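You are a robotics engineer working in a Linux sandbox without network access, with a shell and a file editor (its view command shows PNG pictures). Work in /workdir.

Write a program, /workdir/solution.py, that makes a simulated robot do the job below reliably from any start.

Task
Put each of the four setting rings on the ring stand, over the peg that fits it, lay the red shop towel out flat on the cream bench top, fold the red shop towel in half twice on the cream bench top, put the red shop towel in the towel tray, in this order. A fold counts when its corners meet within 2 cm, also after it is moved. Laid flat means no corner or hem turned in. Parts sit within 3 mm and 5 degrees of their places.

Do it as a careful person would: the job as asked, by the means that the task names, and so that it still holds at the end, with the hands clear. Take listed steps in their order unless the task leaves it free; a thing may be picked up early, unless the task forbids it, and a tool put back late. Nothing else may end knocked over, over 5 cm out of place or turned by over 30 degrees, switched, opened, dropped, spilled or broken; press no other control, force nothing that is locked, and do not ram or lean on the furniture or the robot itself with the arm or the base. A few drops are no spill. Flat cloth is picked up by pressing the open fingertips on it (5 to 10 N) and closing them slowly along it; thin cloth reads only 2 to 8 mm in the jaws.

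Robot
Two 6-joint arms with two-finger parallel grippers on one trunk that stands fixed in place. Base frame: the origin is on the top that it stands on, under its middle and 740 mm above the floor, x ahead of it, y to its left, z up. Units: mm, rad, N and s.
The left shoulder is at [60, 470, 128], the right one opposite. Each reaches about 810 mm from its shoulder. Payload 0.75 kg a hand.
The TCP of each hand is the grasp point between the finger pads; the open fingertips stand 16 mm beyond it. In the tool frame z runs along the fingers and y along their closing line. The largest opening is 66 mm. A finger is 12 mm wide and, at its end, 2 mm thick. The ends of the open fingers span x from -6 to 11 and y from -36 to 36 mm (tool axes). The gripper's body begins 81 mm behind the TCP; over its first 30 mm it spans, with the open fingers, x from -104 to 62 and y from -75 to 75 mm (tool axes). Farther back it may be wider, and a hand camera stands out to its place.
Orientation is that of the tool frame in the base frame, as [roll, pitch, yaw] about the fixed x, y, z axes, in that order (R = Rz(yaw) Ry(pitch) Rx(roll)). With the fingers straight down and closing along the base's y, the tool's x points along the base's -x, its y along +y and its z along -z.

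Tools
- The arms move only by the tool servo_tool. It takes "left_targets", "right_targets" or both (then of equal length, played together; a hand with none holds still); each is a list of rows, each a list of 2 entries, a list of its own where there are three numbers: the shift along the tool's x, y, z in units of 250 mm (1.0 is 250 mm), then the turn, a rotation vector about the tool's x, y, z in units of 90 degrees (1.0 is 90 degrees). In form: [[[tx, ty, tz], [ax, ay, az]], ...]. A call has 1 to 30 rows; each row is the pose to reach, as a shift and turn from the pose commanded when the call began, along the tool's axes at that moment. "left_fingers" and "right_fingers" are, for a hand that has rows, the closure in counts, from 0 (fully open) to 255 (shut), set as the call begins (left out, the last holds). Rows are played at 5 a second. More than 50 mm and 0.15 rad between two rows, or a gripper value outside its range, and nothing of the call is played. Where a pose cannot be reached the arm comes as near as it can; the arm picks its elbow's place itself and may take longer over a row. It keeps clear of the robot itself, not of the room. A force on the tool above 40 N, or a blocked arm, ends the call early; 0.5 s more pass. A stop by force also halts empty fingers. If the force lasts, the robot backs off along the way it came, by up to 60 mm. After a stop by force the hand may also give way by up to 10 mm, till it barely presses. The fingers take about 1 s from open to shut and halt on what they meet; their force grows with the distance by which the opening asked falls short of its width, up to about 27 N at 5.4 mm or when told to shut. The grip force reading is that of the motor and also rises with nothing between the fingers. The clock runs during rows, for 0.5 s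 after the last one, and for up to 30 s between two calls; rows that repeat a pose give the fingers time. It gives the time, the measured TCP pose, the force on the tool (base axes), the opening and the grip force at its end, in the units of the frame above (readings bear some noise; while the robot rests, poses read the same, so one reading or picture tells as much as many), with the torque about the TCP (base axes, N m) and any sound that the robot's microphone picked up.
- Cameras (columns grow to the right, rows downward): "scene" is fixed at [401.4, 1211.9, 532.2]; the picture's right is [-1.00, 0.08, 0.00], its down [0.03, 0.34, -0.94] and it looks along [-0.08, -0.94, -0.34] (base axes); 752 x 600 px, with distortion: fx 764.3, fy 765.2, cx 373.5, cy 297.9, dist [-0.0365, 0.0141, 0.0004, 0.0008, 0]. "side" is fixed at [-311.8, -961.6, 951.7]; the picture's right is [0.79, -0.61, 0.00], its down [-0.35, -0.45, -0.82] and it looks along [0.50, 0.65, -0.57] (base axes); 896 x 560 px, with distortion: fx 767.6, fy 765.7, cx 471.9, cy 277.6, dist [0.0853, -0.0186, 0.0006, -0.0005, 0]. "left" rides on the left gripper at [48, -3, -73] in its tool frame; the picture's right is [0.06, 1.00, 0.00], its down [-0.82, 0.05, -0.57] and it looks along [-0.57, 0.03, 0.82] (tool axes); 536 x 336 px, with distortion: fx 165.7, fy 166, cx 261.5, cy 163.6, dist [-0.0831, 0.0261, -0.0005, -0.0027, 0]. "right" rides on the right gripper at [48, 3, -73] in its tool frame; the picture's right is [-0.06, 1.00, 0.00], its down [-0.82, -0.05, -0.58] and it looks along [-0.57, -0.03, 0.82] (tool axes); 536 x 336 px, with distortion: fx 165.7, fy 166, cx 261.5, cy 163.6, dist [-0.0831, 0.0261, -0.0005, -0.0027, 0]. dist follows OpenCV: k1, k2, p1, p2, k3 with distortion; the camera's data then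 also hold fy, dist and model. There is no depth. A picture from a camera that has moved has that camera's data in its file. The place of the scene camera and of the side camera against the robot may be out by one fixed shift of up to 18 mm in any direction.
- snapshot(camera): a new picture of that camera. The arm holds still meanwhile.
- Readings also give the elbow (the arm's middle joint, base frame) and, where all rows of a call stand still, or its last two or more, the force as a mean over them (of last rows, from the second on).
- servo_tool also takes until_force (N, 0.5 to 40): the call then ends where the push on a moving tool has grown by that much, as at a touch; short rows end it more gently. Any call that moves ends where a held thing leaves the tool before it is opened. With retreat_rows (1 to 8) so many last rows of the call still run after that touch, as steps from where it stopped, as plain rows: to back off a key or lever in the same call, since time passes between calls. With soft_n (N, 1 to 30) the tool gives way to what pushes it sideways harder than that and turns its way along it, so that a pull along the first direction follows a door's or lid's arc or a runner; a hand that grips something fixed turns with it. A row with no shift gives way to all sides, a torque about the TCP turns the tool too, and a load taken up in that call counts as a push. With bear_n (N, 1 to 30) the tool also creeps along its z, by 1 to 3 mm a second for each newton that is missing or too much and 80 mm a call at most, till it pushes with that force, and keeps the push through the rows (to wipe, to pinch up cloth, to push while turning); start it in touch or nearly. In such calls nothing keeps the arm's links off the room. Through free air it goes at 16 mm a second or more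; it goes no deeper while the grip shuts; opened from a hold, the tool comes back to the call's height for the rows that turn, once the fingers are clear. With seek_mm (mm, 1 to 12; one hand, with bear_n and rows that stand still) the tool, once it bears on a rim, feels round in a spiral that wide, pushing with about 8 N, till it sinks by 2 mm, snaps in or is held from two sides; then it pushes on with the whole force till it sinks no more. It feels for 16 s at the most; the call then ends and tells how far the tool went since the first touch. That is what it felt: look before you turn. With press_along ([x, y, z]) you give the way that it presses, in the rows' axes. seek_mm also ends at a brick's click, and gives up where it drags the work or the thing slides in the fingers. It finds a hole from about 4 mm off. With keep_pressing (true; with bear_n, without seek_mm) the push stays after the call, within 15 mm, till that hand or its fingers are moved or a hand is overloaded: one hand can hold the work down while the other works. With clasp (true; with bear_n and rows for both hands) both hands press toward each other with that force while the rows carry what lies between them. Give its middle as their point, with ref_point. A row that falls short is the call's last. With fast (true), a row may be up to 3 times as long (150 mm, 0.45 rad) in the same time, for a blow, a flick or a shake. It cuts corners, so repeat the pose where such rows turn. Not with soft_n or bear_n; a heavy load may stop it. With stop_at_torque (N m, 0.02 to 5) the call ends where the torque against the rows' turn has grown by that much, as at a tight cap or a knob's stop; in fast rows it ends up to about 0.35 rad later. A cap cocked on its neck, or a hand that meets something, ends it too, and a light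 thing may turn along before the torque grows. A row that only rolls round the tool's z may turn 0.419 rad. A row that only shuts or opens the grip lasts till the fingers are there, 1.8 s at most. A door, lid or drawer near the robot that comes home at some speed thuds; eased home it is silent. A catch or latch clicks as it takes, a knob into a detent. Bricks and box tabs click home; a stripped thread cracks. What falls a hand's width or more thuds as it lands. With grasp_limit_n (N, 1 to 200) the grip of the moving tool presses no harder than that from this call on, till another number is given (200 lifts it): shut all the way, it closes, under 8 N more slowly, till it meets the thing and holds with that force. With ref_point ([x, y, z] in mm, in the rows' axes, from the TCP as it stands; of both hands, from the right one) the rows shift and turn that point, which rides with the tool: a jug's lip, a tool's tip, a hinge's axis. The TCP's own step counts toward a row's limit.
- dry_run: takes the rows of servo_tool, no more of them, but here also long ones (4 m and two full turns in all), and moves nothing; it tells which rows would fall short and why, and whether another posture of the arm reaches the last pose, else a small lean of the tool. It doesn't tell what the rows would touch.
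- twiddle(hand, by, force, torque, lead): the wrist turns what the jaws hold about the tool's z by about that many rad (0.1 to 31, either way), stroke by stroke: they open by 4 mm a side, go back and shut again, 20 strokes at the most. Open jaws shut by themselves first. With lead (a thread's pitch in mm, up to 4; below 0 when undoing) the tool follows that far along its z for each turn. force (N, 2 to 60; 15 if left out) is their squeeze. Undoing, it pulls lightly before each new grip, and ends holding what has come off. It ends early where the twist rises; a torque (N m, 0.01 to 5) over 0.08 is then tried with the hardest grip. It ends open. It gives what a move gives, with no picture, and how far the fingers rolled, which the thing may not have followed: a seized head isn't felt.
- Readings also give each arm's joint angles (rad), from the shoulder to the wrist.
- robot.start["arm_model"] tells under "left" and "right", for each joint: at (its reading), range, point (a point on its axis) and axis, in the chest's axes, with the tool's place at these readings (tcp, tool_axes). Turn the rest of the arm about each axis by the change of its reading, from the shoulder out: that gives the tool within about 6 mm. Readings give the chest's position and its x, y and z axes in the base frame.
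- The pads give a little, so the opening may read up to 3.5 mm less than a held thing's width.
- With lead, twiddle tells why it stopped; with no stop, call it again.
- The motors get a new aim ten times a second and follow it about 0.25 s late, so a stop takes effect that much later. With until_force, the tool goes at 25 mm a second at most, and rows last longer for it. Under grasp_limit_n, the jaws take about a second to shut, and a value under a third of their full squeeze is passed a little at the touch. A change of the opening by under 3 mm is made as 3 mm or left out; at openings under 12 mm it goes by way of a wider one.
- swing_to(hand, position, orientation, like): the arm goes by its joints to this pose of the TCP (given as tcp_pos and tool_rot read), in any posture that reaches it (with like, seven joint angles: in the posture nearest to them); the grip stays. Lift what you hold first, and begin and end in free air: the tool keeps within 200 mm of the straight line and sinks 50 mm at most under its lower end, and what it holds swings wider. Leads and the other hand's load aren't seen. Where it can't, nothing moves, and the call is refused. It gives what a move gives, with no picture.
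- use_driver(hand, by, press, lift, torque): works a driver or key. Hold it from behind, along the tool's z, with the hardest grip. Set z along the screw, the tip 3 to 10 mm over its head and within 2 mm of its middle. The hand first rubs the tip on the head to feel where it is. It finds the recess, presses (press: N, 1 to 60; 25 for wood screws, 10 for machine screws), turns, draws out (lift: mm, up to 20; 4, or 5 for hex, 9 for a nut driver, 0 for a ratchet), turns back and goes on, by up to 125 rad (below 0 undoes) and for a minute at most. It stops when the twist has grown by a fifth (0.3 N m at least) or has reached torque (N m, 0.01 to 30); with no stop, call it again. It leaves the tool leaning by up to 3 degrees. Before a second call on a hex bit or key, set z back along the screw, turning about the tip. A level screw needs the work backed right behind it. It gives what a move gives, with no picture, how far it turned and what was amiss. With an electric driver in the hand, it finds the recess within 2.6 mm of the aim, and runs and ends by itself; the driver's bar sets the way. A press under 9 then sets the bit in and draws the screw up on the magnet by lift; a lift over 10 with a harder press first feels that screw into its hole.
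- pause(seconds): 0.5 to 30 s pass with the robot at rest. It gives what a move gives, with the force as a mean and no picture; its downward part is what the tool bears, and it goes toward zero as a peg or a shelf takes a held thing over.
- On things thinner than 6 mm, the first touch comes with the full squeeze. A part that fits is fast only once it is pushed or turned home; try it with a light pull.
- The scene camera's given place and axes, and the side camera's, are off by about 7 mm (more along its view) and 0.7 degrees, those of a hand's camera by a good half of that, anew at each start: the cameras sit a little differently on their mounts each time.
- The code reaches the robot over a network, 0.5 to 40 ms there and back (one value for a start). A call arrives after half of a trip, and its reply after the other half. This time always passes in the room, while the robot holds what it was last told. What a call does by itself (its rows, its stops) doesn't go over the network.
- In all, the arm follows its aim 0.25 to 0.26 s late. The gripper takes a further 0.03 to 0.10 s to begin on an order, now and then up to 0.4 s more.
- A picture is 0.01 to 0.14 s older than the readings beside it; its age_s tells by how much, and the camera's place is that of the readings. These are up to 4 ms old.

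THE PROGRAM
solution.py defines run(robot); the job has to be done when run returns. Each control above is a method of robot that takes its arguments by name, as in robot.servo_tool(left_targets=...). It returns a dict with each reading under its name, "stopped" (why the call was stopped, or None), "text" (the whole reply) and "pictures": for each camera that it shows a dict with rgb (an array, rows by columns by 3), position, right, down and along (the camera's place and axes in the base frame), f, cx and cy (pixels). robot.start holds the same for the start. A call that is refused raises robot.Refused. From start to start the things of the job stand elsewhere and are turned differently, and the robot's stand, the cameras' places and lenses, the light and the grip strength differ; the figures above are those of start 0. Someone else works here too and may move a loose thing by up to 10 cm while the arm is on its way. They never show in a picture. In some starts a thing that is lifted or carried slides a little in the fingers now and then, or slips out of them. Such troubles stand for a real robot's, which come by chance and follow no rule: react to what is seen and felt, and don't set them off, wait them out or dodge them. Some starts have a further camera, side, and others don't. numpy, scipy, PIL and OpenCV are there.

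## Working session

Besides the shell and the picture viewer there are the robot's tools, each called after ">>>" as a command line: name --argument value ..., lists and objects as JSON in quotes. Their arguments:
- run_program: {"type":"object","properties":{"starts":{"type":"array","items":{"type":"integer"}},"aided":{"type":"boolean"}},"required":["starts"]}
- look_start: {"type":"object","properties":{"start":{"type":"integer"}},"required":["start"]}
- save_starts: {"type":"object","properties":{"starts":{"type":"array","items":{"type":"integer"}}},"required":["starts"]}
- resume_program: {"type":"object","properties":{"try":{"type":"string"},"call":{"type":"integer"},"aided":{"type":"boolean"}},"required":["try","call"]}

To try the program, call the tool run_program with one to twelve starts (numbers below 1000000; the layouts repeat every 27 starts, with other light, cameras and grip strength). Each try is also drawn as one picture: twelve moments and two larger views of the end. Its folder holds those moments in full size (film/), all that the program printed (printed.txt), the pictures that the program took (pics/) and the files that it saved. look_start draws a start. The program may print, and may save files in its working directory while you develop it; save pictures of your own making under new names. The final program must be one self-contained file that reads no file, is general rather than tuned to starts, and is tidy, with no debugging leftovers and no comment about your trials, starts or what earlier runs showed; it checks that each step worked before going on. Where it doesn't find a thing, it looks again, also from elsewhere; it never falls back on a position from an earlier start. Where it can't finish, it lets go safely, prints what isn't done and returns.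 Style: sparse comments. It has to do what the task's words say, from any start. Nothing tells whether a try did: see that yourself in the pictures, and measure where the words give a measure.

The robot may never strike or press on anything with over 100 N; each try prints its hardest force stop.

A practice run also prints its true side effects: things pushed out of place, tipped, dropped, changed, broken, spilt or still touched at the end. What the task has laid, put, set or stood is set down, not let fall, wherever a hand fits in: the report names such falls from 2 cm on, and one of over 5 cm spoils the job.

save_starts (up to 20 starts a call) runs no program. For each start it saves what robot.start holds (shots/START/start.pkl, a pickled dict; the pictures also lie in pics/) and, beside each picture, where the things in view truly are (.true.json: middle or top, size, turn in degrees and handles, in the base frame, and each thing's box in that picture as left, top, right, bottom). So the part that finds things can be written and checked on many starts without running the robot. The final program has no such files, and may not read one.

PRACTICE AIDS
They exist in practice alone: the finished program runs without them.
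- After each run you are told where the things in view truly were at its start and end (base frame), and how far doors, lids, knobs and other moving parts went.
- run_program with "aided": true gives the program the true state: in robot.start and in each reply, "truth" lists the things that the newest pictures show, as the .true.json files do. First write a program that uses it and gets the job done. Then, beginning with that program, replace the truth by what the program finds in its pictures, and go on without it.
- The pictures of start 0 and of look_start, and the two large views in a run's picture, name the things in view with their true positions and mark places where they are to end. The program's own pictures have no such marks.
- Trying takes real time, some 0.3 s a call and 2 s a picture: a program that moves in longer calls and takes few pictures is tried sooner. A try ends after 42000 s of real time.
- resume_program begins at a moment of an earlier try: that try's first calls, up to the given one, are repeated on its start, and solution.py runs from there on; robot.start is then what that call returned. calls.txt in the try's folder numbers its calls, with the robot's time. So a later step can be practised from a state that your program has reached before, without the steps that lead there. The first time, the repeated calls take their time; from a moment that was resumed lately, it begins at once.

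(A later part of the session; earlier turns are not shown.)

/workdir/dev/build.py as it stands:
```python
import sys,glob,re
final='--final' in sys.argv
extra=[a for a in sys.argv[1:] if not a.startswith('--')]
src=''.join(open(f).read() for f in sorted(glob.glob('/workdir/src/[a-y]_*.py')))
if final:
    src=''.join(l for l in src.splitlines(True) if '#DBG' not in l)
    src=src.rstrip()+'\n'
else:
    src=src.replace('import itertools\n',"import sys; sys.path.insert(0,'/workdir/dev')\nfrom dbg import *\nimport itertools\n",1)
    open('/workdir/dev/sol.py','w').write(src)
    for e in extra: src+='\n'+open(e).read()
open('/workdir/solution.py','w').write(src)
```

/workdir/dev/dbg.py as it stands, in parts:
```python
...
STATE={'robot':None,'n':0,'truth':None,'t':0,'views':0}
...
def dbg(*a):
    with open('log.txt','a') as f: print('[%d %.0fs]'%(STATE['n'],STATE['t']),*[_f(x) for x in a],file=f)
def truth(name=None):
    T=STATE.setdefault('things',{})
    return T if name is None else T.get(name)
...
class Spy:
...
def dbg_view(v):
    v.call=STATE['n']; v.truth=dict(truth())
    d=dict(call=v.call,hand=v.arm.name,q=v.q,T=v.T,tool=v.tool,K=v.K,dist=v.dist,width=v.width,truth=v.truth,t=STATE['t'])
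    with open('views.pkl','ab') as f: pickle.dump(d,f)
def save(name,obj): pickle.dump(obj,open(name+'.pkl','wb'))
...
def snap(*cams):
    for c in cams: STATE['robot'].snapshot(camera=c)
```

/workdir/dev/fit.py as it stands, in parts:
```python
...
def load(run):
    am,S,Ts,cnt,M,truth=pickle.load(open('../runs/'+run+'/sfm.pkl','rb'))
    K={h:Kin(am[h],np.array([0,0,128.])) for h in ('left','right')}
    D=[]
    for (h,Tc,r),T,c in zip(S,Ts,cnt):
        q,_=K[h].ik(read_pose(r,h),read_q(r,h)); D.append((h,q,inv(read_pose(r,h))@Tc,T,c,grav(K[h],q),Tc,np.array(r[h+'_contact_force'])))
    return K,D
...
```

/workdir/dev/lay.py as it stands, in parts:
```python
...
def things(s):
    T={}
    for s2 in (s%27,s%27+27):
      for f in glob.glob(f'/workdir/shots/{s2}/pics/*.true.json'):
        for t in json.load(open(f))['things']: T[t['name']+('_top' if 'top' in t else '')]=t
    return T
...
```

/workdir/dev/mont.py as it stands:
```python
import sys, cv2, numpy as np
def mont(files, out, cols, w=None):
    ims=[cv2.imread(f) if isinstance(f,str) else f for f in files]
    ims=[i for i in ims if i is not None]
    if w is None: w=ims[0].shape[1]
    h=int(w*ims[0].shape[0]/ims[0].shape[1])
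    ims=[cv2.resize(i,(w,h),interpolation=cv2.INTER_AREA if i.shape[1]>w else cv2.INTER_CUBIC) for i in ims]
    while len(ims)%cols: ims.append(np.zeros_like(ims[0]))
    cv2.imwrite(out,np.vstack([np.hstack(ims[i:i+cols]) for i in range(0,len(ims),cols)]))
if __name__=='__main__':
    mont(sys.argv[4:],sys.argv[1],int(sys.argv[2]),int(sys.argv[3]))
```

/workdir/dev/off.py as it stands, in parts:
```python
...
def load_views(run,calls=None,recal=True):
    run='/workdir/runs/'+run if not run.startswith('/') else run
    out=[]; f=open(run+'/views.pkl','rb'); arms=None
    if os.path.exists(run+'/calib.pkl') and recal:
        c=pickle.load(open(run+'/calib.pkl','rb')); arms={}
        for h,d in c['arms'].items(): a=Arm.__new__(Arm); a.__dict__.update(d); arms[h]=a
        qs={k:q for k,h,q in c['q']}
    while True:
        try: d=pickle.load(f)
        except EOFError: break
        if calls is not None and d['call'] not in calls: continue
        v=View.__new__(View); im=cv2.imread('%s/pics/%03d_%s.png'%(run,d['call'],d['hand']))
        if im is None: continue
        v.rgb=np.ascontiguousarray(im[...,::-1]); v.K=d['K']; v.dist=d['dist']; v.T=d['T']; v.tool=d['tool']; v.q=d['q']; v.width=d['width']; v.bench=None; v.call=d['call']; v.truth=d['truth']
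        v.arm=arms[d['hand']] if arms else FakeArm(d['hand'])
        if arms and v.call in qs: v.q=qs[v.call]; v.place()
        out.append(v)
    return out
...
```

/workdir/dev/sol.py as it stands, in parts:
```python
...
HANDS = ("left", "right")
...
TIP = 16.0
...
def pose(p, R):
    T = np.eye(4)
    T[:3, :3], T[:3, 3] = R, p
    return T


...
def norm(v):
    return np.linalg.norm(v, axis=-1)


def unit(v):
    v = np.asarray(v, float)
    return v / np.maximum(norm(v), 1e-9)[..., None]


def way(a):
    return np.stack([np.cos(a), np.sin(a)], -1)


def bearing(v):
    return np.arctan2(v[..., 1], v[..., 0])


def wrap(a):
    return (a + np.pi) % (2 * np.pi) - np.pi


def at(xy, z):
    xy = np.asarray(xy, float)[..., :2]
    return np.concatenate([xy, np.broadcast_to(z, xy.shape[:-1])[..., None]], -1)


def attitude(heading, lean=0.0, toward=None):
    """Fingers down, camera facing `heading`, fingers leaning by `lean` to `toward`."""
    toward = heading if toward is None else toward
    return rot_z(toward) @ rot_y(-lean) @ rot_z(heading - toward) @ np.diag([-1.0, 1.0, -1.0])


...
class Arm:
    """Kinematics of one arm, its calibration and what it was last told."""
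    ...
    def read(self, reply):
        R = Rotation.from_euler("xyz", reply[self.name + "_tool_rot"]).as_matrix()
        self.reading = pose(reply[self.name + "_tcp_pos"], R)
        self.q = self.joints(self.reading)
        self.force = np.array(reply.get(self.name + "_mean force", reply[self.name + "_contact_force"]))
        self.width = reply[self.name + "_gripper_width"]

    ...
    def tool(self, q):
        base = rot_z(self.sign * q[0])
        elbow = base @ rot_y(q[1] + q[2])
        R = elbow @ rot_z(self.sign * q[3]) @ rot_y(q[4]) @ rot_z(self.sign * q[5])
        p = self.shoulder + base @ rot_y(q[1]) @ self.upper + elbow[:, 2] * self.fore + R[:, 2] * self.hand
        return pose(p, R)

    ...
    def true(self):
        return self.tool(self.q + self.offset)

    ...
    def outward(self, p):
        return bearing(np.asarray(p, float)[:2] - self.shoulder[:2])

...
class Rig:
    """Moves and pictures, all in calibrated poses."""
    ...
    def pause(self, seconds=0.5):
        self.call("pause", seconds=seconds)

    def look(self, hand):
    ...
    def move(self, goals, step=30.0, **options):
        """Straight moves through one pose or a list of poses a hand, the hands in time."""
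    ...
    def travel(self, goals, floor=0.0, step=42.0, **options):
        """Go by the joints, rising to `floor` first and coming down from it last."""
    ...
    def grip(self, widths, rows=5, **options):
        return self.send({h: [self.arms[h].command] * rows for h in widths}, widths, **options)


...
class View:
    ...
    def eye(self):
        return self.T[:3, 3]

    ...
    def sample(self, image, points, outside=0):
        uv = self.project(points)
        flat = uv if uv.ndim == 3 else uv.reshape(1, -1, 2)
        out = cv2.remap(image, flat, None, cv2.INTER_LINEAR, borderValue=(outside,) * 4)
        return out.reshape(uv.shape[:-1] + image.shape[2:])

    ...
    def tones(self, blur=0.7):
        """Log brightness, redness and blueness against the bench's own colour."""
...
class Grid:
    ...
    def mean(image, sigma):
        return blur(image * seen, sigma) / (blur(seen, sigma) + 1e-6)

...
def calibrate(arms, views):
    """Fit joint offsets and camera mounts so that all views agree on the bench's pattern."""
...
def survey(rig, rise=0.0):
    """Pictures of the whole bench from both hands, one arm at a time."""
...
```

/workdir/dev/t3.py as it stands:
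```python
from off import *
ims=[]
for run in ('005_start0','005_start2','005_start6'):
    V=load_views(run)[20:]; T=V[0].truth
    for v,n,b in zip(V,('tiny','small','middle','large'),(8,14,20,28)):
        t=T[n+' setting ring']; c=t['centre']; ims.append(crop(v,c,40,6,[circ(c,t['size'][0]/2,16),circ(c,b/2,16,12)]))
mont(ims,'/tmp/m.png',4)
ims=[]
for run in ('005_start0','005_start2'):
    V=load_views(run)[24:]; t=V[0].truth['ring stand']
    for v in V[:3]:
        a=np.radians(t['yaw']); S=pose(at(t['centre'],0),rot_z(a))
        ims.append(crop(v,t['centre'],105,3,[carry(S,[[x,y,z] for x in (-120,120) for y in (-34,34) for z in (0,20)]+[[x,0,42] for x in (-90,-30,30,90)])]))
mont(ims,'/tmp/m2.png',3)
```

```bash
cd /workdir; ls runs/005_start0/pics | grep png | tr '\n' ' '; echo; cat runs/005_start0/calls.txt | cut -c1-110 | sed -n 1,25p; python3 - <<'E'
import pickle
f=open('/workdir/runs/005_start0/views.pkl','rb')
L=[]
while True:
    try: d=pickle.load(f)
    except EOFError: break
    L.append((d['call'],d['hand']))
print(L)
E
```

```text
000_left.png 000_right.png 000_scene.png 000_side.png 008_left.png 011_left.png 015_left.png 018_left.png 022_left.png 025_left.png 029_left.png 033_left.png 037_left.png 040_left.png 045_right.png 048_right.png 052_right.png 055_right.png 059_right.png 062_right.png 066_right.png 070_right.png 074_right.png 077_right.png 089_left.png 093_right.png 104_right.png 115_right.png 125_left.png 134_left.png 142_left.png 
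1 1.0 s servo_tool
2 1.7 s swing_to
3 2.4 s swing_to
4 4.3 s servo_tool
5 5.0 s servo_tool
6 6.0 s pause
7 6.0 s snapshot
8 7.8 s servo_tool
9 8.8 s pause
10 8.8 s snapshot
11 10.5 s servo_tool
12 11.5 s pause
13 11.5 s snapshot
14 12.8 s servo_tool
15 13.8 s pause
16 13.8 s snapshot
17 16.4 s servo_tool
18 17.4 s pause
19 17.4 s snapshot
20 19.2 s servo_tool
21 20.2 s pause
22 20.2 s snapshot
23 22.9 s servo_tool
24 23.9 s pause
25 24.0 s snapshot
[(7, 'left'), (10, 'left'), (13, 'left'), (16, 'left'), (19, 'left'), (22, 'left'), (25, 'left'), (28, 'left'), (31, 'left'), (34, 'left'), (38, 'right'), (41, 'right'), (44, 'right'), (47, 'right'), (50, 'right'), (53, 'right'), (56, 'right'), (59, 'right'), (62, 'right'), (65, 'right'), (74, 'left'), (77, 'right'), (86, 'right'), (95, 'right'), (104, 'left'), (112, 'left'), (119, 'left')]
```

```bash
cd /workdir/dev; python3 - <<'E'
s=open('off.py').read()
s=s.replace("""    while True:
        try: d=pickle.load(f)
        except EOFError: break
""","""    import glob
    files={h:sorted([x for x in glob.glob(run+'/pics/*_%s.png'%h) if not os.path.basename(x).startswith('000_')],key=lambda x:int(os.path.basename(x).split('_')[0])) for h in HANDS}
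    while True:
        try: d=pickle.load(f)
        except EOFError: break
        name=files[d['hand']].pop(0) if files[d['hand']] else None
""").replace("im=cv2.imread('%s/pics/%03d_%s.png'%(run,d['call'],d['hand']))","im=cv2.imdecode(d['png'],1) if 'png' in d else cv2.imread(name)")
open('off.py','w').write(s)
s=open('dbg.py').read()
s=s.replace("t=STATE['t'])\n","t=STATE['t'],png=cv2.imencode('.png',v.rgb[...,::-1])[1])\n")
open('dbg.py','w').write(s)
E
python3 t3.py && echo ok; df -h /workdir | tail -1
```

```text
ok
/dev/vda        252G  2.1G   80G   3% /
```

View /tmp/m.png

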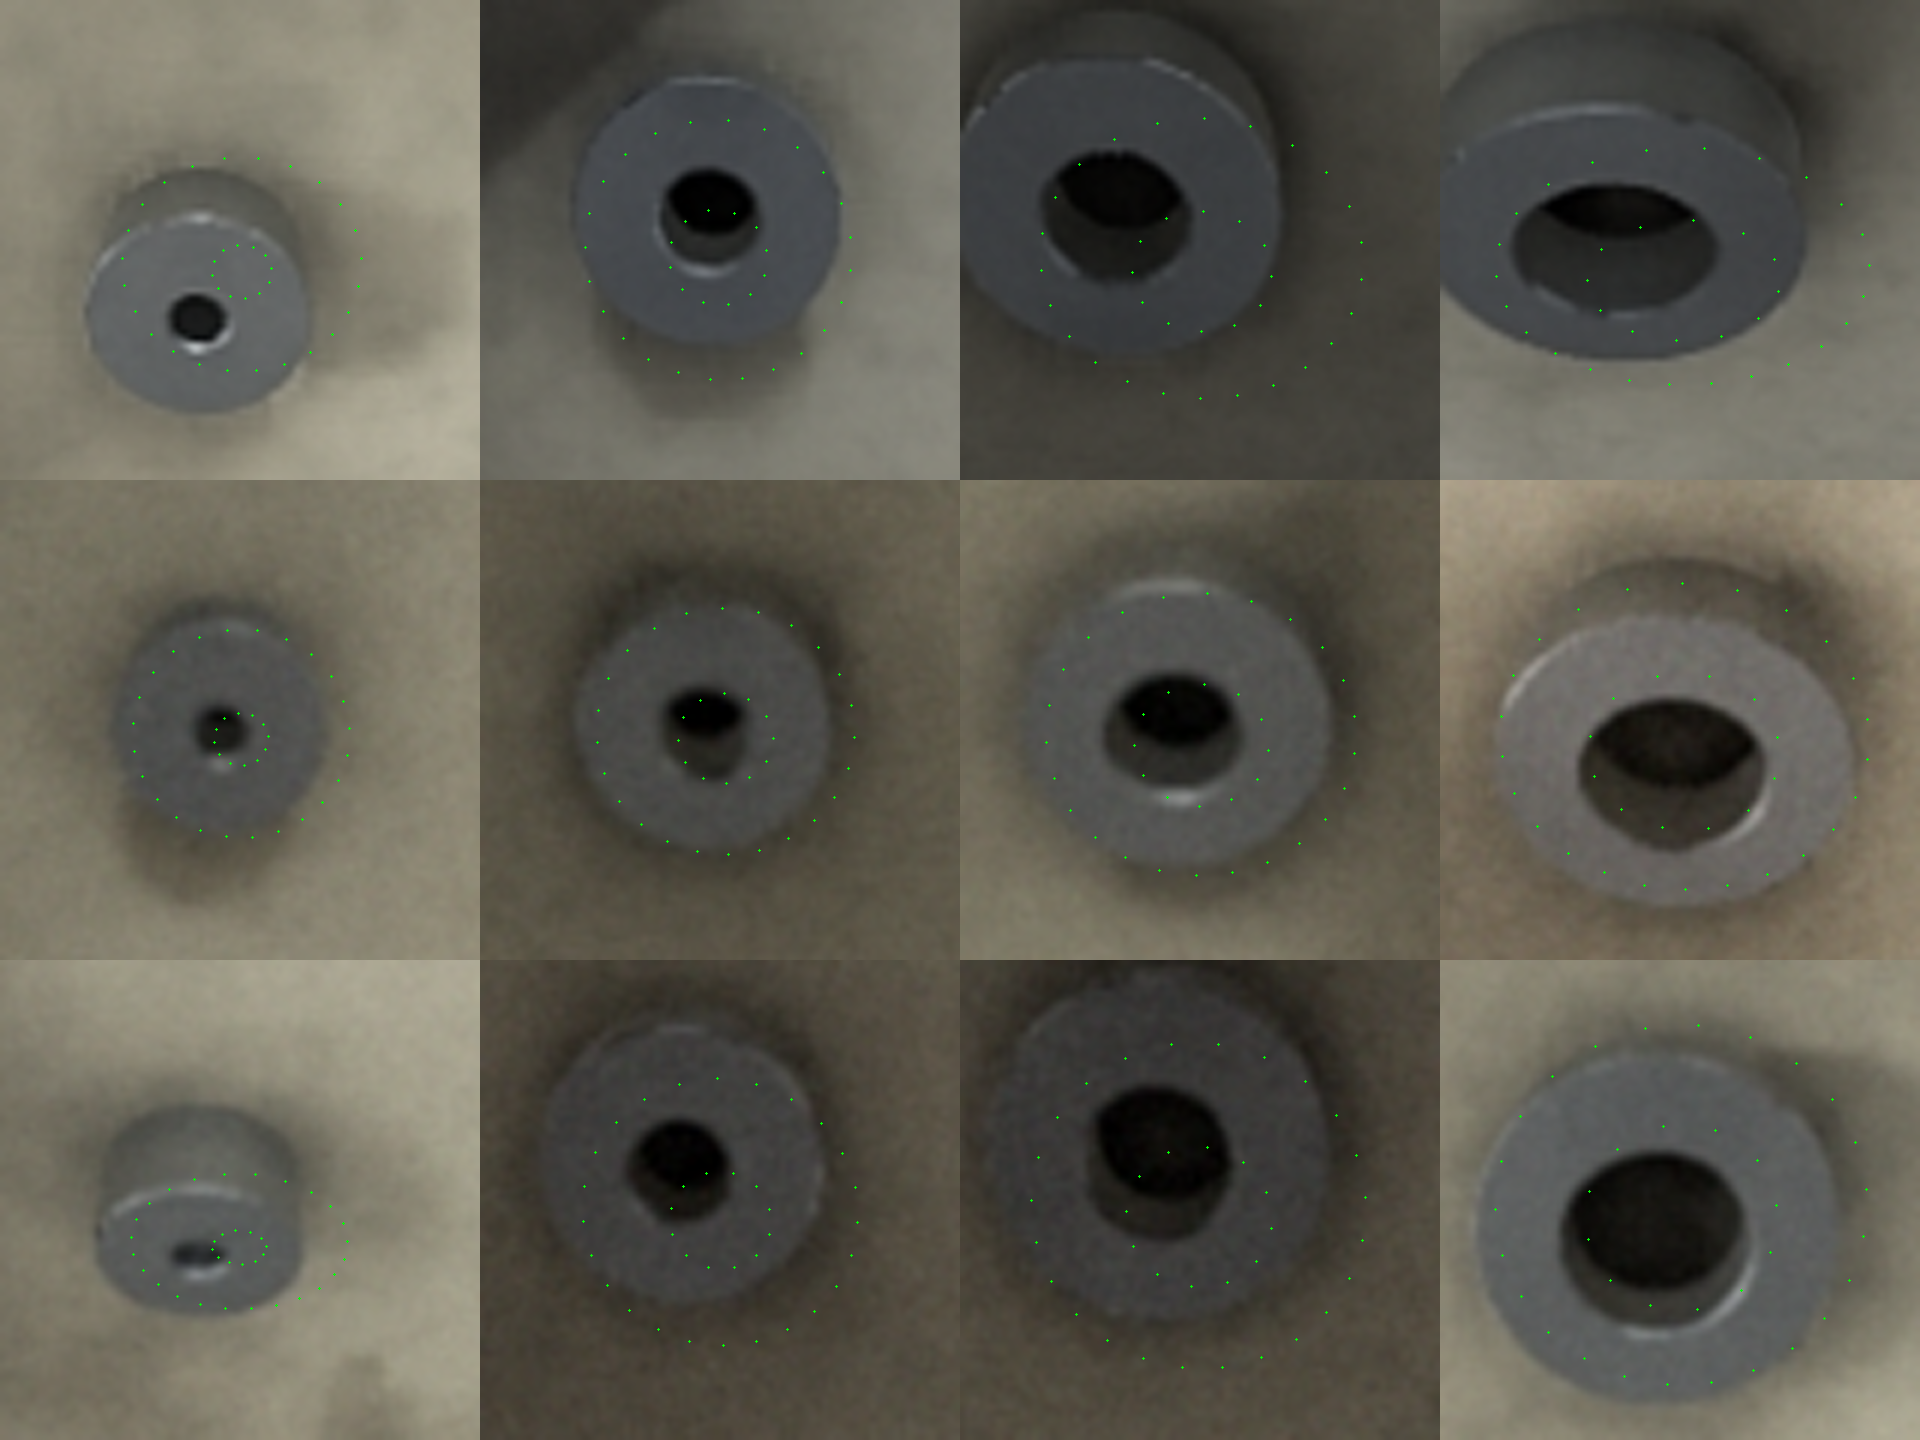

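View /tmp/m2.png

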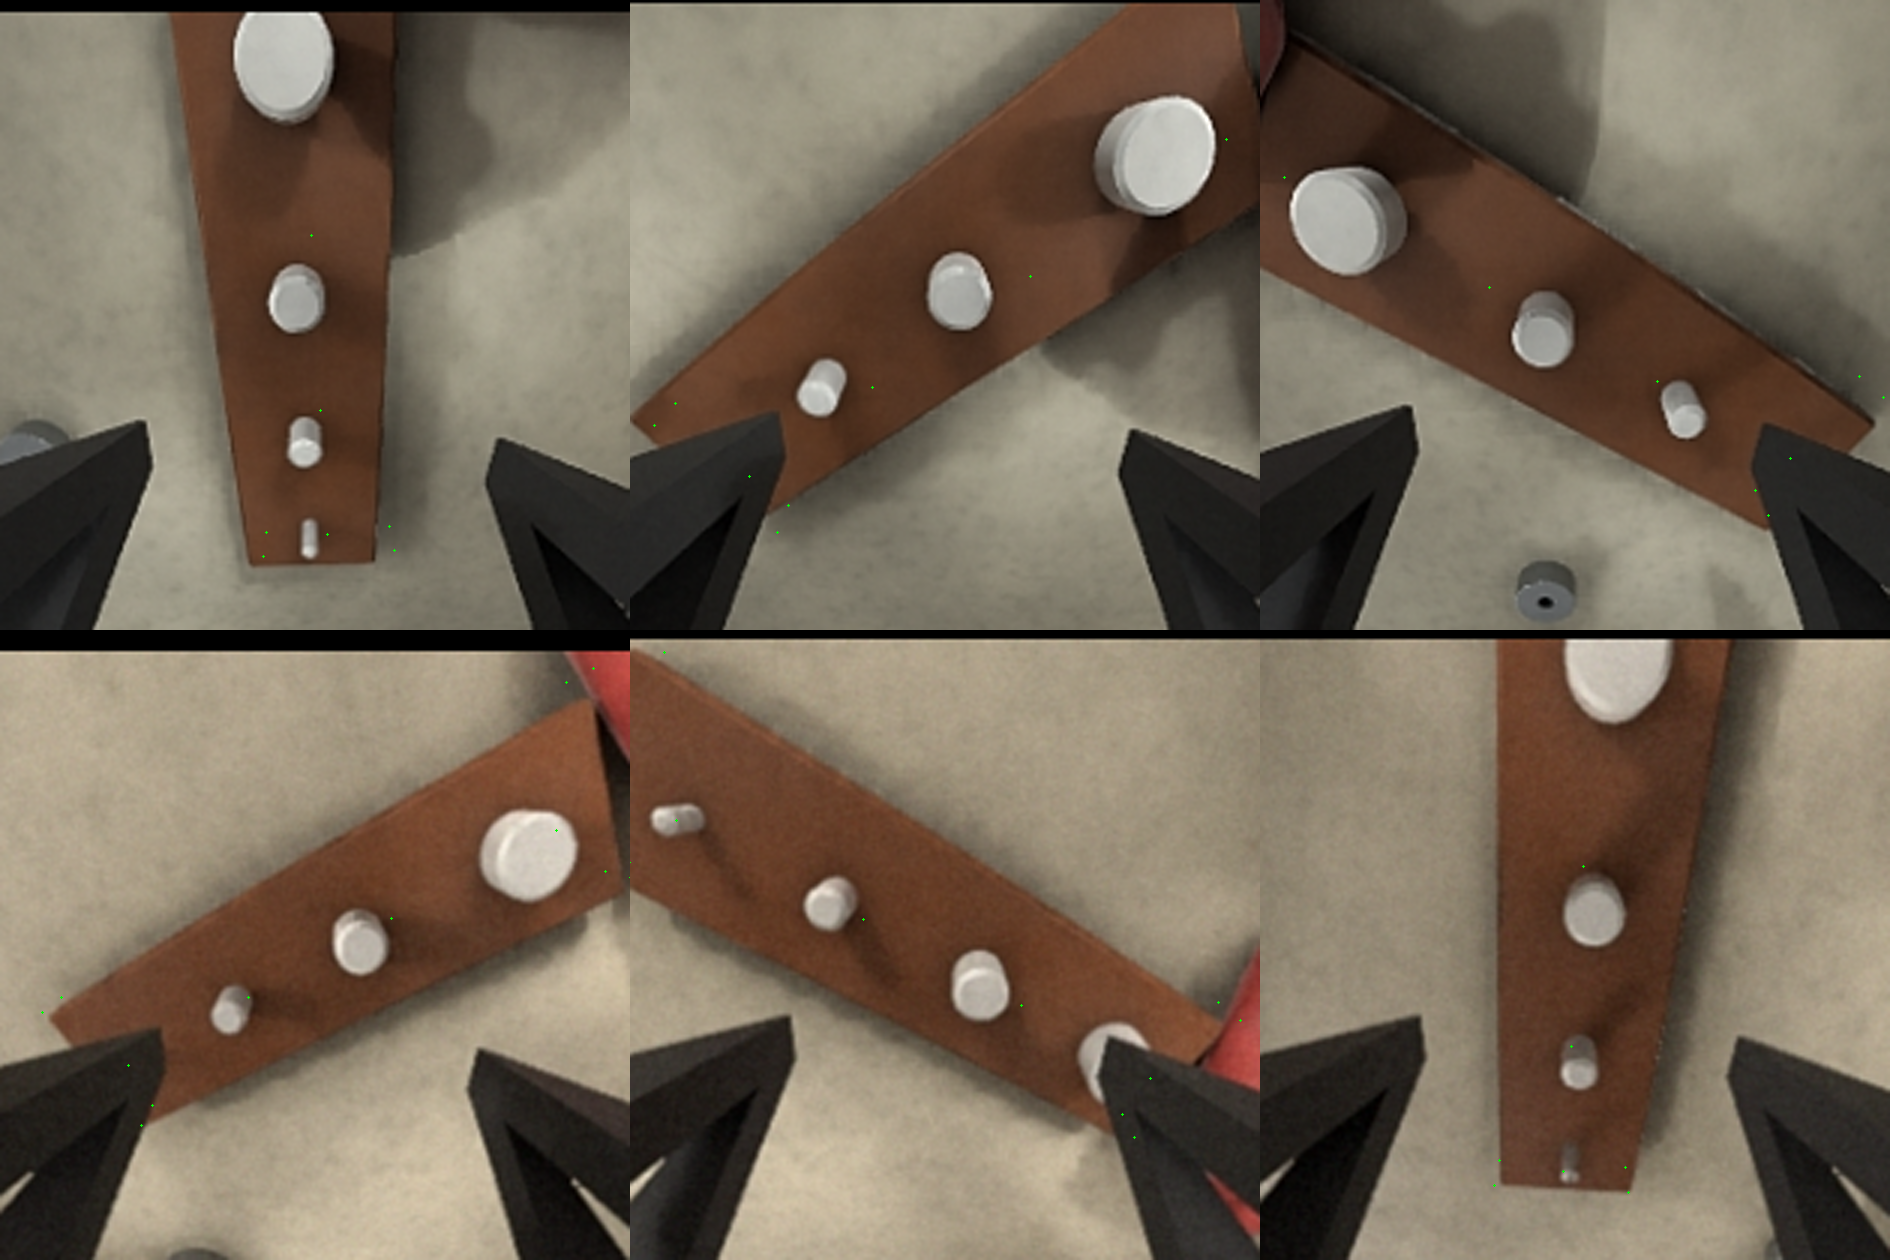

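```bash
cd /workdir/dev; cat > t4.py <<'E'
from off import *
from scipy.optimize import minimize
def edge_score(v,img,c,r,z,n=48,d=0.9):
    a=way(np.arange(n)*2*np.pi/n)
    P=np.stack([at(c+(r-d)*a,z),at(c+(r+d)*a,z)])
    s=v.sample(img,P); return s[1]-s[0]
for st in (0,1,2,3,4,5,6,7,8,9,10,15):
    V=load_views('005_start%d'%st)[20:]; T=V[0].truth
    print('start',st)
    for n,b in zip(('tiny','small','middle','large'),(8,14,20,28)):
        t=T[n+' setting ring']; c=np.array(t['centre'][:2]); R=t['size'][0]/2
        v=min(V,key=lambda v:norm(v.tool[:2,3]+70*v.tool[:2,2]-c))
        if norm(v.tool[:2,3]+70*v.tool[:2,2]-c)>15: continue
        tone=v.tones(0.6)
        def sc(x,R=R,r=b/2):
            o=edge_score(v,tone,x[:2],R,16); i=edge_score(v,tone,x[:2],r,16)
            return np.clip(-o[:,2],-.2,.2).mean()*3+np.clip(i[:,0],-.5,.5).mean()+np.clip(i[:,2],-.2,.2).mean()
        G=[(sc(c+[dx,dy]),dx,dy) for dx in np.arange(-16,16.1,1) for dy in np.arange(-16,16.1,1)]
        x=c+max(G)[1:]
        r=minimize(lambda x:-sc(x,x[2],x[3]),np.r_[x,R,b/2],method='Nelder-Mead',options=dict(initial_simplex=np.r_[x,R,b/2]+np.r_[np.zeros((1,4)),np.eye(4)*.5],xatol=.02)).x
        print('  ',n,v.arm.name,c,'err',r[:2]-c,'D',2*r[2:],2*R)
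E
python3 t4.py
```

```text
start 0
   tiny left [488.  97.] err [ 1.87 -9.36] D [31.31  6.65] 32.0
   small right [ 294. -151.] err [-2.7  -5.06] D [37.91 12.97] 38.0
   middle right [ 648. -409.] err [ -7.98 -11.87] D [46.03 18.81] 46.0
   large right [569. -43.] err [ -0.76 -12.32] D [52.53 27.64] 54.0
start 1
   tiny right [547.  -1.] err [3.23 0.45] D [31.34  7.76] 32.0
   small right [ 665. -152.] err [ 3.81 -0.17] D [37.35 13.17] 38.0
   middle right [ 455. -119.] err [2.68 0.3 ] D [46.29 19.8 ] 46.0
   large left [490.  90.] err [4.12 1.89] D [53.75 26.46] 54.0
start 2
   tiny right [316. -70.] err [ 1.86 -2.75] D [32.17  5.79] 32.0
   small right [ 495. -452.] err [-0.91 -2.85] D [37.66 12.96] 38.0
   middle right [ 520. -140.] err [ 0.49 -4.45] D [46.22 18.52] 46.0
   large left [466.  15.] err [ 1.66 -4.23] D [54.2  26.84] 54.0
start 3
   tiny left [351.  41.] err [-0.4  -0.15] D [31.88  6.44] 32.0
   small right [ 543. -434.] err [0.14 0.74] D [38.46 13.88] 38.0
   middle right [579.  -7.] err [-2.5  -1.11] D [44.09 17.68] 46.0
   large left [450. 118.] err [ 0.52 -0.7 ] D [53.93 26.82] 54.0
start 4
   tiny right [477.  -7.] err [2.91 6.05] D [31.15  5.7 ] 32.0
   small right [ 543. -361.] err [7.37 6.91] D [38.93 12.5 ] 38.0
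   middle right [ 651. -282.] err [5.98 8.2 ] D [46.35 19.06] 46.0
   large right [498. -98.] err [4.33 7.14] D [53.91 26.7 ] 54.0
start 5
   tiny left [403.   1.] err [-2.28  2.87] D [31.95  5.  ] 32.0
   small right [ 614. -466.] err [-1.71  2.98] D [38.75 13.01] 38.0
   middle right [ 622. -362.] err [-1.73  2.71] D [46.35 17.68] 46.0
   large right [ 412. -120.] err [-2.56  2.76] D [54.26 26.96] 54.0
start 6
   tiny left [563.  35.] err [-2.41 -6.  ] D [30.77  6.58] 32.0
   small right [ 543. -308.] err [-5.56 -6.66] D [38.48 13.  ] 38.0
   middle right [ 477. -393.] err [-6.28 -6.13] D [46.07 19.26] 46.0
   large left [412. 128.] err [ 0.22 -5.31] D [53.92 26.68] 54.0
start 7
   tiny left [417.   4.] err [ 3.86 -4.52] D [32.24  4.82] 32.0
   small right [ 631. -111.] err [ 1.08 -9.52] D [37.11 12.52] 38.0
   middle right [ 618. -465.] err [ -3.56 -10.  ] D [46.32 18.12] 46.0
   large right [ 552. -157.] err [ 0.93 -7.95] D [54.14 27.05] 54.0
start 8
   tiny left [386.  92.] err [ 2.14 -0.78] D [32.28  7.49] 32.0
   small right [ 516. -115.] err [ 0.29 -1.53] D [38.12 13.02] 38.0
   middle right [ 606. -106.] err [-1.11 -3.08] D [44.84 18.76] 46.0
   large right [ 476. -310.] err [-0.28 -0.31] D [54.45 26.45] 54.0
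start 9
   tiny right [ 588. -255.] err [7.08 8.84] D [32.52  5.87] 32.0
   small right [ 675. -354.] err [10.22  9.97] D [40.22 13.77] 38.0
   middle right [ 523. -487.] err [8.44 8.56] D [47.58 19.52] 46.0
   large right [344. -44.] err [3.27 5.95] D [53.76 26.3 ] 54.0
start 10
   tiny right [ 628. -235.] err [-2.64  1.75] D [31.91  6.47] 32.0
   small right [ 564. -315.] err [-1.31  1.35] D [38.22 13.7 ] 38.0
   middle right [ 498. -215.] err [-1.58  1.21] D [46.1  18.72] 46.0
   large right [ 581. -113.] err [-2.24  0.98] D [53.04 27.04] 54.0
start 15
   tiny left [432. 148.] err [-5.33  4.89] D [31.87  6.08] 32.0
   small right [487. -57.] err [-1.48  5.18] D [38.32 12.56] 38.0
   middle right [ 557. -210.] err [0.   6.21] D [46.69 19.84] 46.0
   large right [ 508. -344.] err [3.19 6.03] D [54.86 26.82] 54.0
```

```bash
cd /workdir/dev; cat >> dbg.py <<'E'
def checkpoint(rig,**extra):
    d=dict(arms={h:dict(a.__dict__) for h,a in rig.arms.items()},n=STATE['n'],things=STATE.get('things'),extra=extra)
    save('ck_%d'%STATE['n'],d); save('ck_last',d); dbg('checkpoint',STATE['n'])
def restore(robot,Rig,Arm,path):
    import glob
    d=pickle.load(open('/workdir/runs/'+path+'.pkl','rb'))
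    STATE['things']=d['things'] or {}
    robot=Spy(robot); STATE['n']=d['n']
    rig=Rig.__new__(Rig); rig.robot=robot; rig.stopped=None; rig.arms={}
    for h,x in d['arms'].items(): a=Arm.__new__(Arm); a.__dict__.update(x); rig.arms[h]=a
    return rig,d['extra']
def towel():
    t=truth('red shop towel'); return {k:t[k] for k in t if k not in('name','box')}
E
cat > x_c1.py <<'E'
def run(robot):
    robot=Spy(robot); rig=Rig(robot)
    views=survey(rig); calibrate(rig.arms,views)
    rig.pause(); checkpoint(rig)
    dbg(truth())
    c=np.array(towel()['centre']); a=rig.arms['left']; o=a.outward(c)
    rig.travel({'left':pose(at(c,200),attitude(o))}); rig.pause(); rig.look('left'); snap('side','scene')
E
python3 build.py x_c1.py; python3 -c "
from lay import *
for k,v in things(10).items(): print(k,v)"
```

```text
ring stand {'name': 'ring stand', 'centre': [523.0, 306.0, 21.0], 'size': [240.0, 68.0, 42.0], 'yaw': 7.0, 'tilt': 0, 'foot_top_z': [0.0, 42.0], 'box': [283, 141, 311, 220]}
tiny setting ring {'name': 'tiny setting ring', 'centre': [628.0, -235.0, 8.0], 'size': [32.0, 32.0, 16.0], 'yaw': -108.0, 'tilt': 0, 'foot_top_z': [0.0, 16.0], 'box': [98, 197, 113, 208]}
small setting ring {'name': 'small setting ring', 'centre': [564.0, -315.0, 8.0], 'size': [38.0, 38.0, 16.0], 'yaw': 28.0, 'tilt': 0, 'foot_top_z': [0.0, 16.0]}
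middle setting ring {'name': 'middle setting ring', 'centre': [498.0, -215.0, 8.0], 'size': [46.0, 46.0, 16.0], 'yaw': 88.0, 'tilt': 0, 'foot_top_z': [0.0, 16.0]}
large setting ring {'name': 'large setting ring', 'centre': [581.0, -113.0, 8.0], 'size': [54.0, 54.0, 16.0], 'yaw': 62.0, 'tilt': 0, 'foot_top_z': [0.0, 16.0]}
red shop towel {'name': 'red shop towel', 'centre': [303.0, 429.0, 20.0], 'corners': [[264.0, 345.0, 1.0], [363.0, 380.0, 13.0], [338.0, 532.0, 1.0], [233.0, 472.0, 14.0]], 'top_z': 80.0, 'own_corners': [[286.0, 424.0, 1.0], [237.0, 378.0, 16.0], [253.0, 390.0, 19.0], [338.0, 532.0, 1.0]], 'lies_open': 0.22, 'box': [341, 48, 441, 149]}
cream bench top_top {'name': 'cream bench top', 'top': [335.0, 30.0, 0.0], 'size': [1230.0, 790.0], 'yaw': -90.0}
towel tray_top {'name': 'towel tray', 'top': [320.0, -320.0, 4.0], 'size': [227.0, 227.0], 'yaw': -90.0}
towel tray {'name': 'towel tray', 'centre': [320.0, -320.0, 15.0], 'size': [235.0, 235.0, 30.0], 'yaw': -90.0, 'tilt': 0, 'foot_top_z': [0.0, 30.0], 'box': [-165, -69, 83, 149]}
```

>>> run_program --starts '[10]' --aided true

```text
start 10: the program ran to its end; ended at 89 s after 72 calls; force stops 0; side effects: none; picture: runs/007_start10/film.png
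truly, at the start (base frame, mm): ring stand middle [523.0, 306.0, 21.0], turned 7.0 degrees; tiny setting ring middle [628.0, -235.0, 8.0], turned -108.0 degrees; small setting ring middle [564.0, -315.0, 8.0], turned 28.0 degrees; middle setting ring middle [498.0, -215.0, 8.0], turned 88.0 degrees; large setting ring middle [581.0, -113.0, 8.0], turned 62.0 degrees; red shop towel middle [303.0, 429.0, 20.0], its own corners [[286.0, 424.0, 1.0], [237.0, 378.0, 16.0], [253.0, 390.0, 19.0], [338.0, 532.0, 1.0]], 22% lying open; cream bench top top [335.0, 30.0, 0.0], turned -90.0 degrees; towel tray top [320.0, -320.0, 4.0], turned -90.0 degrees; towel tray middle [320.0, -320.0, 15.0], turned -90.0 degrees
truly, at the end (base frame, mm): ring stand middle [523.0, 306.0, 21.0], turned 7.0 degrees; tiny setting ring middle [628.0, -235.0, 8.0], turned -108.0 degrees; small setting ring middle [564.0, -315.0, 8.0], turned 28.0 degrees; middle setting ring middle [498.0, -215.0, 8.0], turned 88.0 degrees; large setting ring middle [581.0, -113.0, 8.0], turned 62.0 degrees; red shop towel middle [303.0, 429.0, 20.0], its own corners [[286.0, 424.0, 1.0], [237.0, 378.0, 16.0], [253.0, 390.0, 19.0], [338.0, 532.0, 1.0]], 22% lying open; cream bench top top [335.0, 30.0, 0.0], turned -90.0 degrees; towel tray top [320.0, -320.0, 4.0], turned -90.0 degrees; towel tray middle [320.0, -320.0, 15.0], turned -90.0 degrees
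```

```bash
cd /workdir/runs/007_start10; tail -3 log.txt | cut -c1-200; ls pics | grep png | tail -3; python3 - <<'E'
import cv2,glob
f=sorted(glob.glob('pics/*.png'))[-3:]
a=cv2.imread(f[0]); b=cv2.imread(f[1]); c=cv2.imread(f[2])
import numpy as np
a=cv2.resize(a[0:200,140:400],None,fx=3,fy=3,interpolation=cv2.INTER_CUBIC)
s=cv2.resize(cv2.imread('pics/000_scene.png'),(752,600))
cv2.imwrite('/tmp/m.png',np.hstack([a,s]))
E
```

```text
 [ -8.4   -2.63   5.66  27.54  -4.9  -44.77   3.34   1.95   6.66  -6.17  -4.03  -3.83]]
[67 87s] checkpoint 67
[67 87s] {'ring stand': {'name': 'ring stand', 'centre': [523.0, 306.0, 21.0], 'size': [240.0, 68.0, 42.0], 'yaw': 7.0, 'tilt': 0, 'foot_top_z': [0.0, 42.0]}, 'tiny setting ring': {'name': 'tiny setti
084_left.png
085_side.png
086_scene.png
```

View /tmp/m.png

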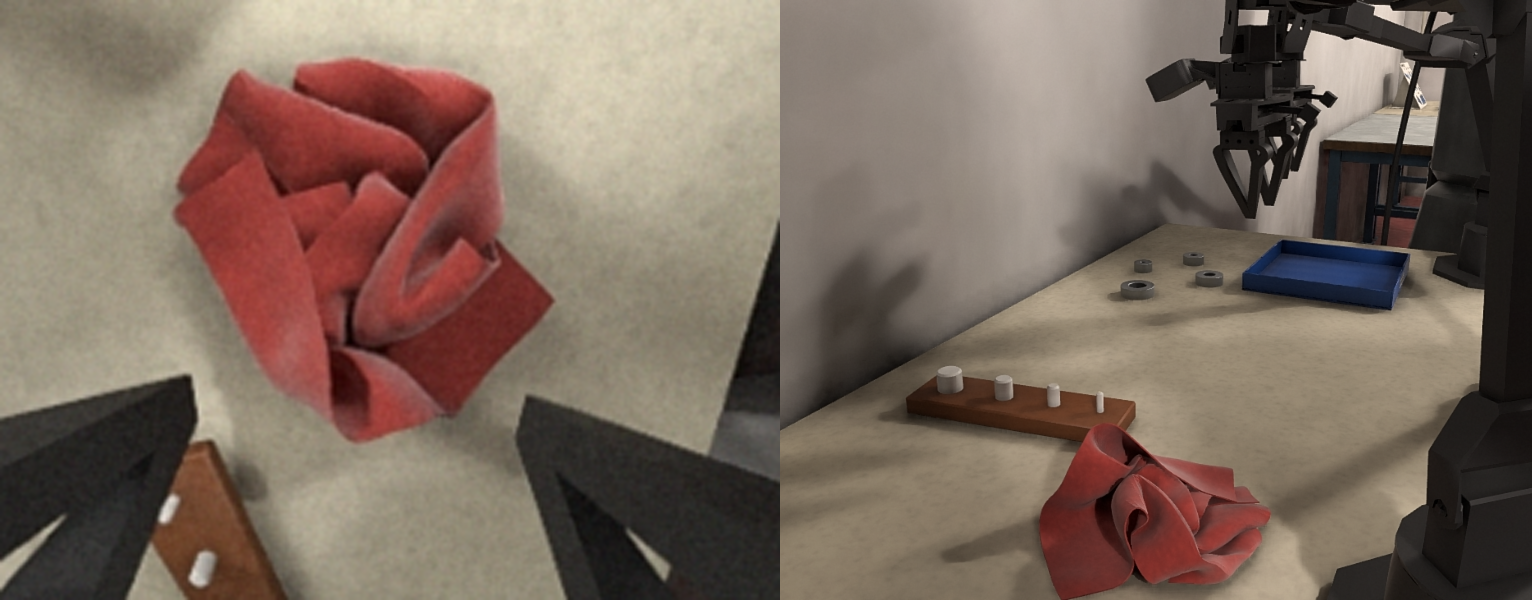

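```bash
cd /workdir/dev; cat > xlib.py <<'E'
def tell(rig,h,what):
    a=rig.arms[h]; t=towel()
    dbg(what,h,'tcp',a.true[:3,3],'w',a.width,'F',a.force,'ff',STATE['last'].get(h+'_finger_force'),'stop',rig.stopped)
def tw():
    t=towel(); dbg('towel',np.array(t['own_corners']).astype(int).tolist(),'open',t['lies_open'],'top',t['top_z']); return np.array(t['own_corners'])
def pinch0(rig,h,p,heading,opening=40,depth=12,lean=0.0,toward=None,limit=None):
    a=rig.arms[h]; R=attitude(heading,lean,toward)
    tip=lambda z: pose(at(p,z)-R[:,2]*TIP,R)
    rig.travel({h:tip(60)},floor=130,widths={h:opening}); rig.move({h:tip(10)},step=15); tell(rig,h,'above')
    rig.move({h:tip(-depth)},step=6,rest=2); tell(rig,h,'pressed')
    rig.grip({h:0},rows=8); tell(rig,h,'shut')
E
cat > x_c2.py <<'E'
def run(robot):
    rig,_=restore(robot,Rig,Arm,'007_start10/ck_67'); L=rig.arms['left']; Rr=rig.arms['right']
    t0=time.time()
    C=tw(); c=C[3]; d=unit(np.array(towel()['centre'][:2])-c[:2]); p=c[:2]+d*15
    hd=bearing(d)+np.pi/2; hd=L.outward(p)+wrap(2*(hd-L.outward(p)))/2
    pinch0(rig,'left',p,hd); rig.look('left'); dbg('real',time.time()-t0)
    rig.move({'left':pose(at(p,80),attitude(hd))},step=15); rig.look('left'); tell(rig,'left','lift'); snap('scene'); tw()
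    rig.move({'left':pose(at(p,440),attitude(hd,0.5,L.outward(p)))},step=30); tell(rig,'left','lift'); snap('scene'); tw(); dbg('real',time.time()-t0)
    q=np.array([300,100]); o=L.outward(q)
    rig.travel({'left':pose(at(q,470),attitude(o,0.9))}); rig.pause(1.0); tell(rig,'left','carried'); snap('scene','side'); tw(); dbg('real',time.time()-t0)
    checkpoint(rig)
E
cat xlib.py x_c2.py > /tmp/x.py; python3 build.py /tmp/x.py
```

```text
(no output)
```

>>> resume_program --try "007_start10" --call 67 --aided true

```text
start 10: the program ran to its end; ended at 107 s after 16 calls; force stops 1, the hardest at 42 N; side effects: shop towel is still touched; picture: runs/008_start10/film.png
truly, at the start (base frame, mm): ring stand middle [523.0, 306.0, 21.0], turned 7.0 degrees; tiny setting ring middle [628.0, -235.0, 8.0], turned -108.0 degrees; small setting ring middle [564.0, -315.0, 8.0], turned 28.0 degrees; middle setting ring middle [498.0, -215.0, 8.0], turned 88.0 degrees; large setting ring middle [581.0, -113.0, 8.0], turned 62.0 degrees; red shop towel middle [303.0, 429.0, 20.0], its own corners [[286.0, 424.0, 1.0], [237.0, 378.0, 16.0], [253.0, 390.0, 19.0], [338.0, 532.0, 1.0]], 22% lying open; cream bench top top [335.0, 30.0, 0.0], turned -90.0 degrees; towel tray top [320.0, -320.0, 4.0], turned -90.0 degrees; towel tray middle [320.0, -320.0, 15.0], turned -90.0 degrees
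truly, at the end (base frame, mm): ring stand middle [523.0, 306.0, 21.0], turned 7.0 degrees; tiny setting ring middle [628.0, -235.0, 8.0], turned -108.0 degrees; small setting ring middle [564.0, -315.0, 8.0], turned 28.0 degrees; middle setting ring middle [498.0, -215.0, 8.0], turned 88.0 degrees; large setting ring middle [581.0, -113.0, 8.0], turned 62.0 degrees; red shop towel middle [319.0, 84.0, 267.0], its own corners [[294.0, 93.0, 180.0], [339.0, 78.0, 64.0], [336.0, 74.0, 202.0], [311.0, 90.0, 459.0]], 14% lying open; cream bench top top [335.0, 30.0, 0.0], turned -90.0 degrees; towel tray top [320.0, -320.0, 4.0], turned -90.0 degrees; towel tray middle [320.0, -320.0, 15.0], turned -90.0 degrees
```

```bash
cd /workdir/runs/008_start10; cat log.txt | cut -c1-200; cat calls.txt | tail -17; ls pics/*.png; python3 ../../dev/mont.py /tmp/m.png 3 560 $(ls pics/*.png | grep -v '/000_')
```

```text
[67 87s] towel [[286, 424, 1], [237, 378, 16], [253, 390, 19], [338, 532, 1]] open 0.22 top 80.00
[69 90s] above left tcp [333.2  517.77  28.05] w 39.90 F [1.5 0.3 3.1] ff 0.00 stop None
[70 93s] STOPPED stopped in row 7 (left hand): the force on the tool passed its limit at 42 N (the readings are from after the stop); the commanded pose is now the measured one
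[70 93s] pressed left tcp [340.75 519.54  19.04] w 39.90 F [-4.93 -2.07 37.94] ff 0.00 stop stopped in row 7 (left hand): the force on the tool passed its limit at 42 N (the readings are from after th
[71 95s] shut left tcp [338.59 517.85  19.1 ] w 1.70 F [-0.01 -0.73  0.24] ff 33.20 stop None
[72 95s] real 15.49
[74 97s] lift left tcp [331.68 518.74  79.99] w 1.70 F [ 0.8 -0.4 -4.2] ff None stop None
[75 97s] towel [[286, 424, 1], [239, 377, 16], [275, 389, 18], [333, 521, 62]] open 0.27 top 75.00
[76 100s] lift left tcp [331.81 516.68 444.33] w 1.70 F [-2.6 -0.3 -5.8] ff 33.20 stop None
[77 100s] towel [[348, 529, 144], [370, 528, 27], [371, 519, 165], [342, 520, 428]] open 0.13 top 439.00
[77 100s] real 29.04
[81 107s] carried left tcp [301.1   99.49 470.82] w 1.70 F [-0.91  2.32 -2.03] ff 32.80 stop None
[83 107s] towel [[294, 93, 180], [339, 78, 64], [336, 74, 202], [311, 90, 459]] open 0.14 top 477.00
[83 107s] real 44.44
[83 107s] checkpoint 83
67 86.8 s pause
68 88.9 s servo_tool
69 90.4 s servo_tool
70 92.7 s servo_tool
71 95.4 s servo_tool
72 95.4 s snapshot
73 97.2 s servo_tool
74 97.2 s snapshot
75 97.2 s snapshot
76 100.5 s servo_tool
77 100.5 s snapshot
78 101.5 s servo_tool
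79 102.2 s swing_to
80 105.7 s servo_tool
81 107.2 s pause
82 107.2 s snapshot
83 107.3 s snapshot
pics/088_left.png
pics/090_left.png
pics/091_scene.png
pics/093_scene.png
pics/099_scene.png
pics/100_side.png
```

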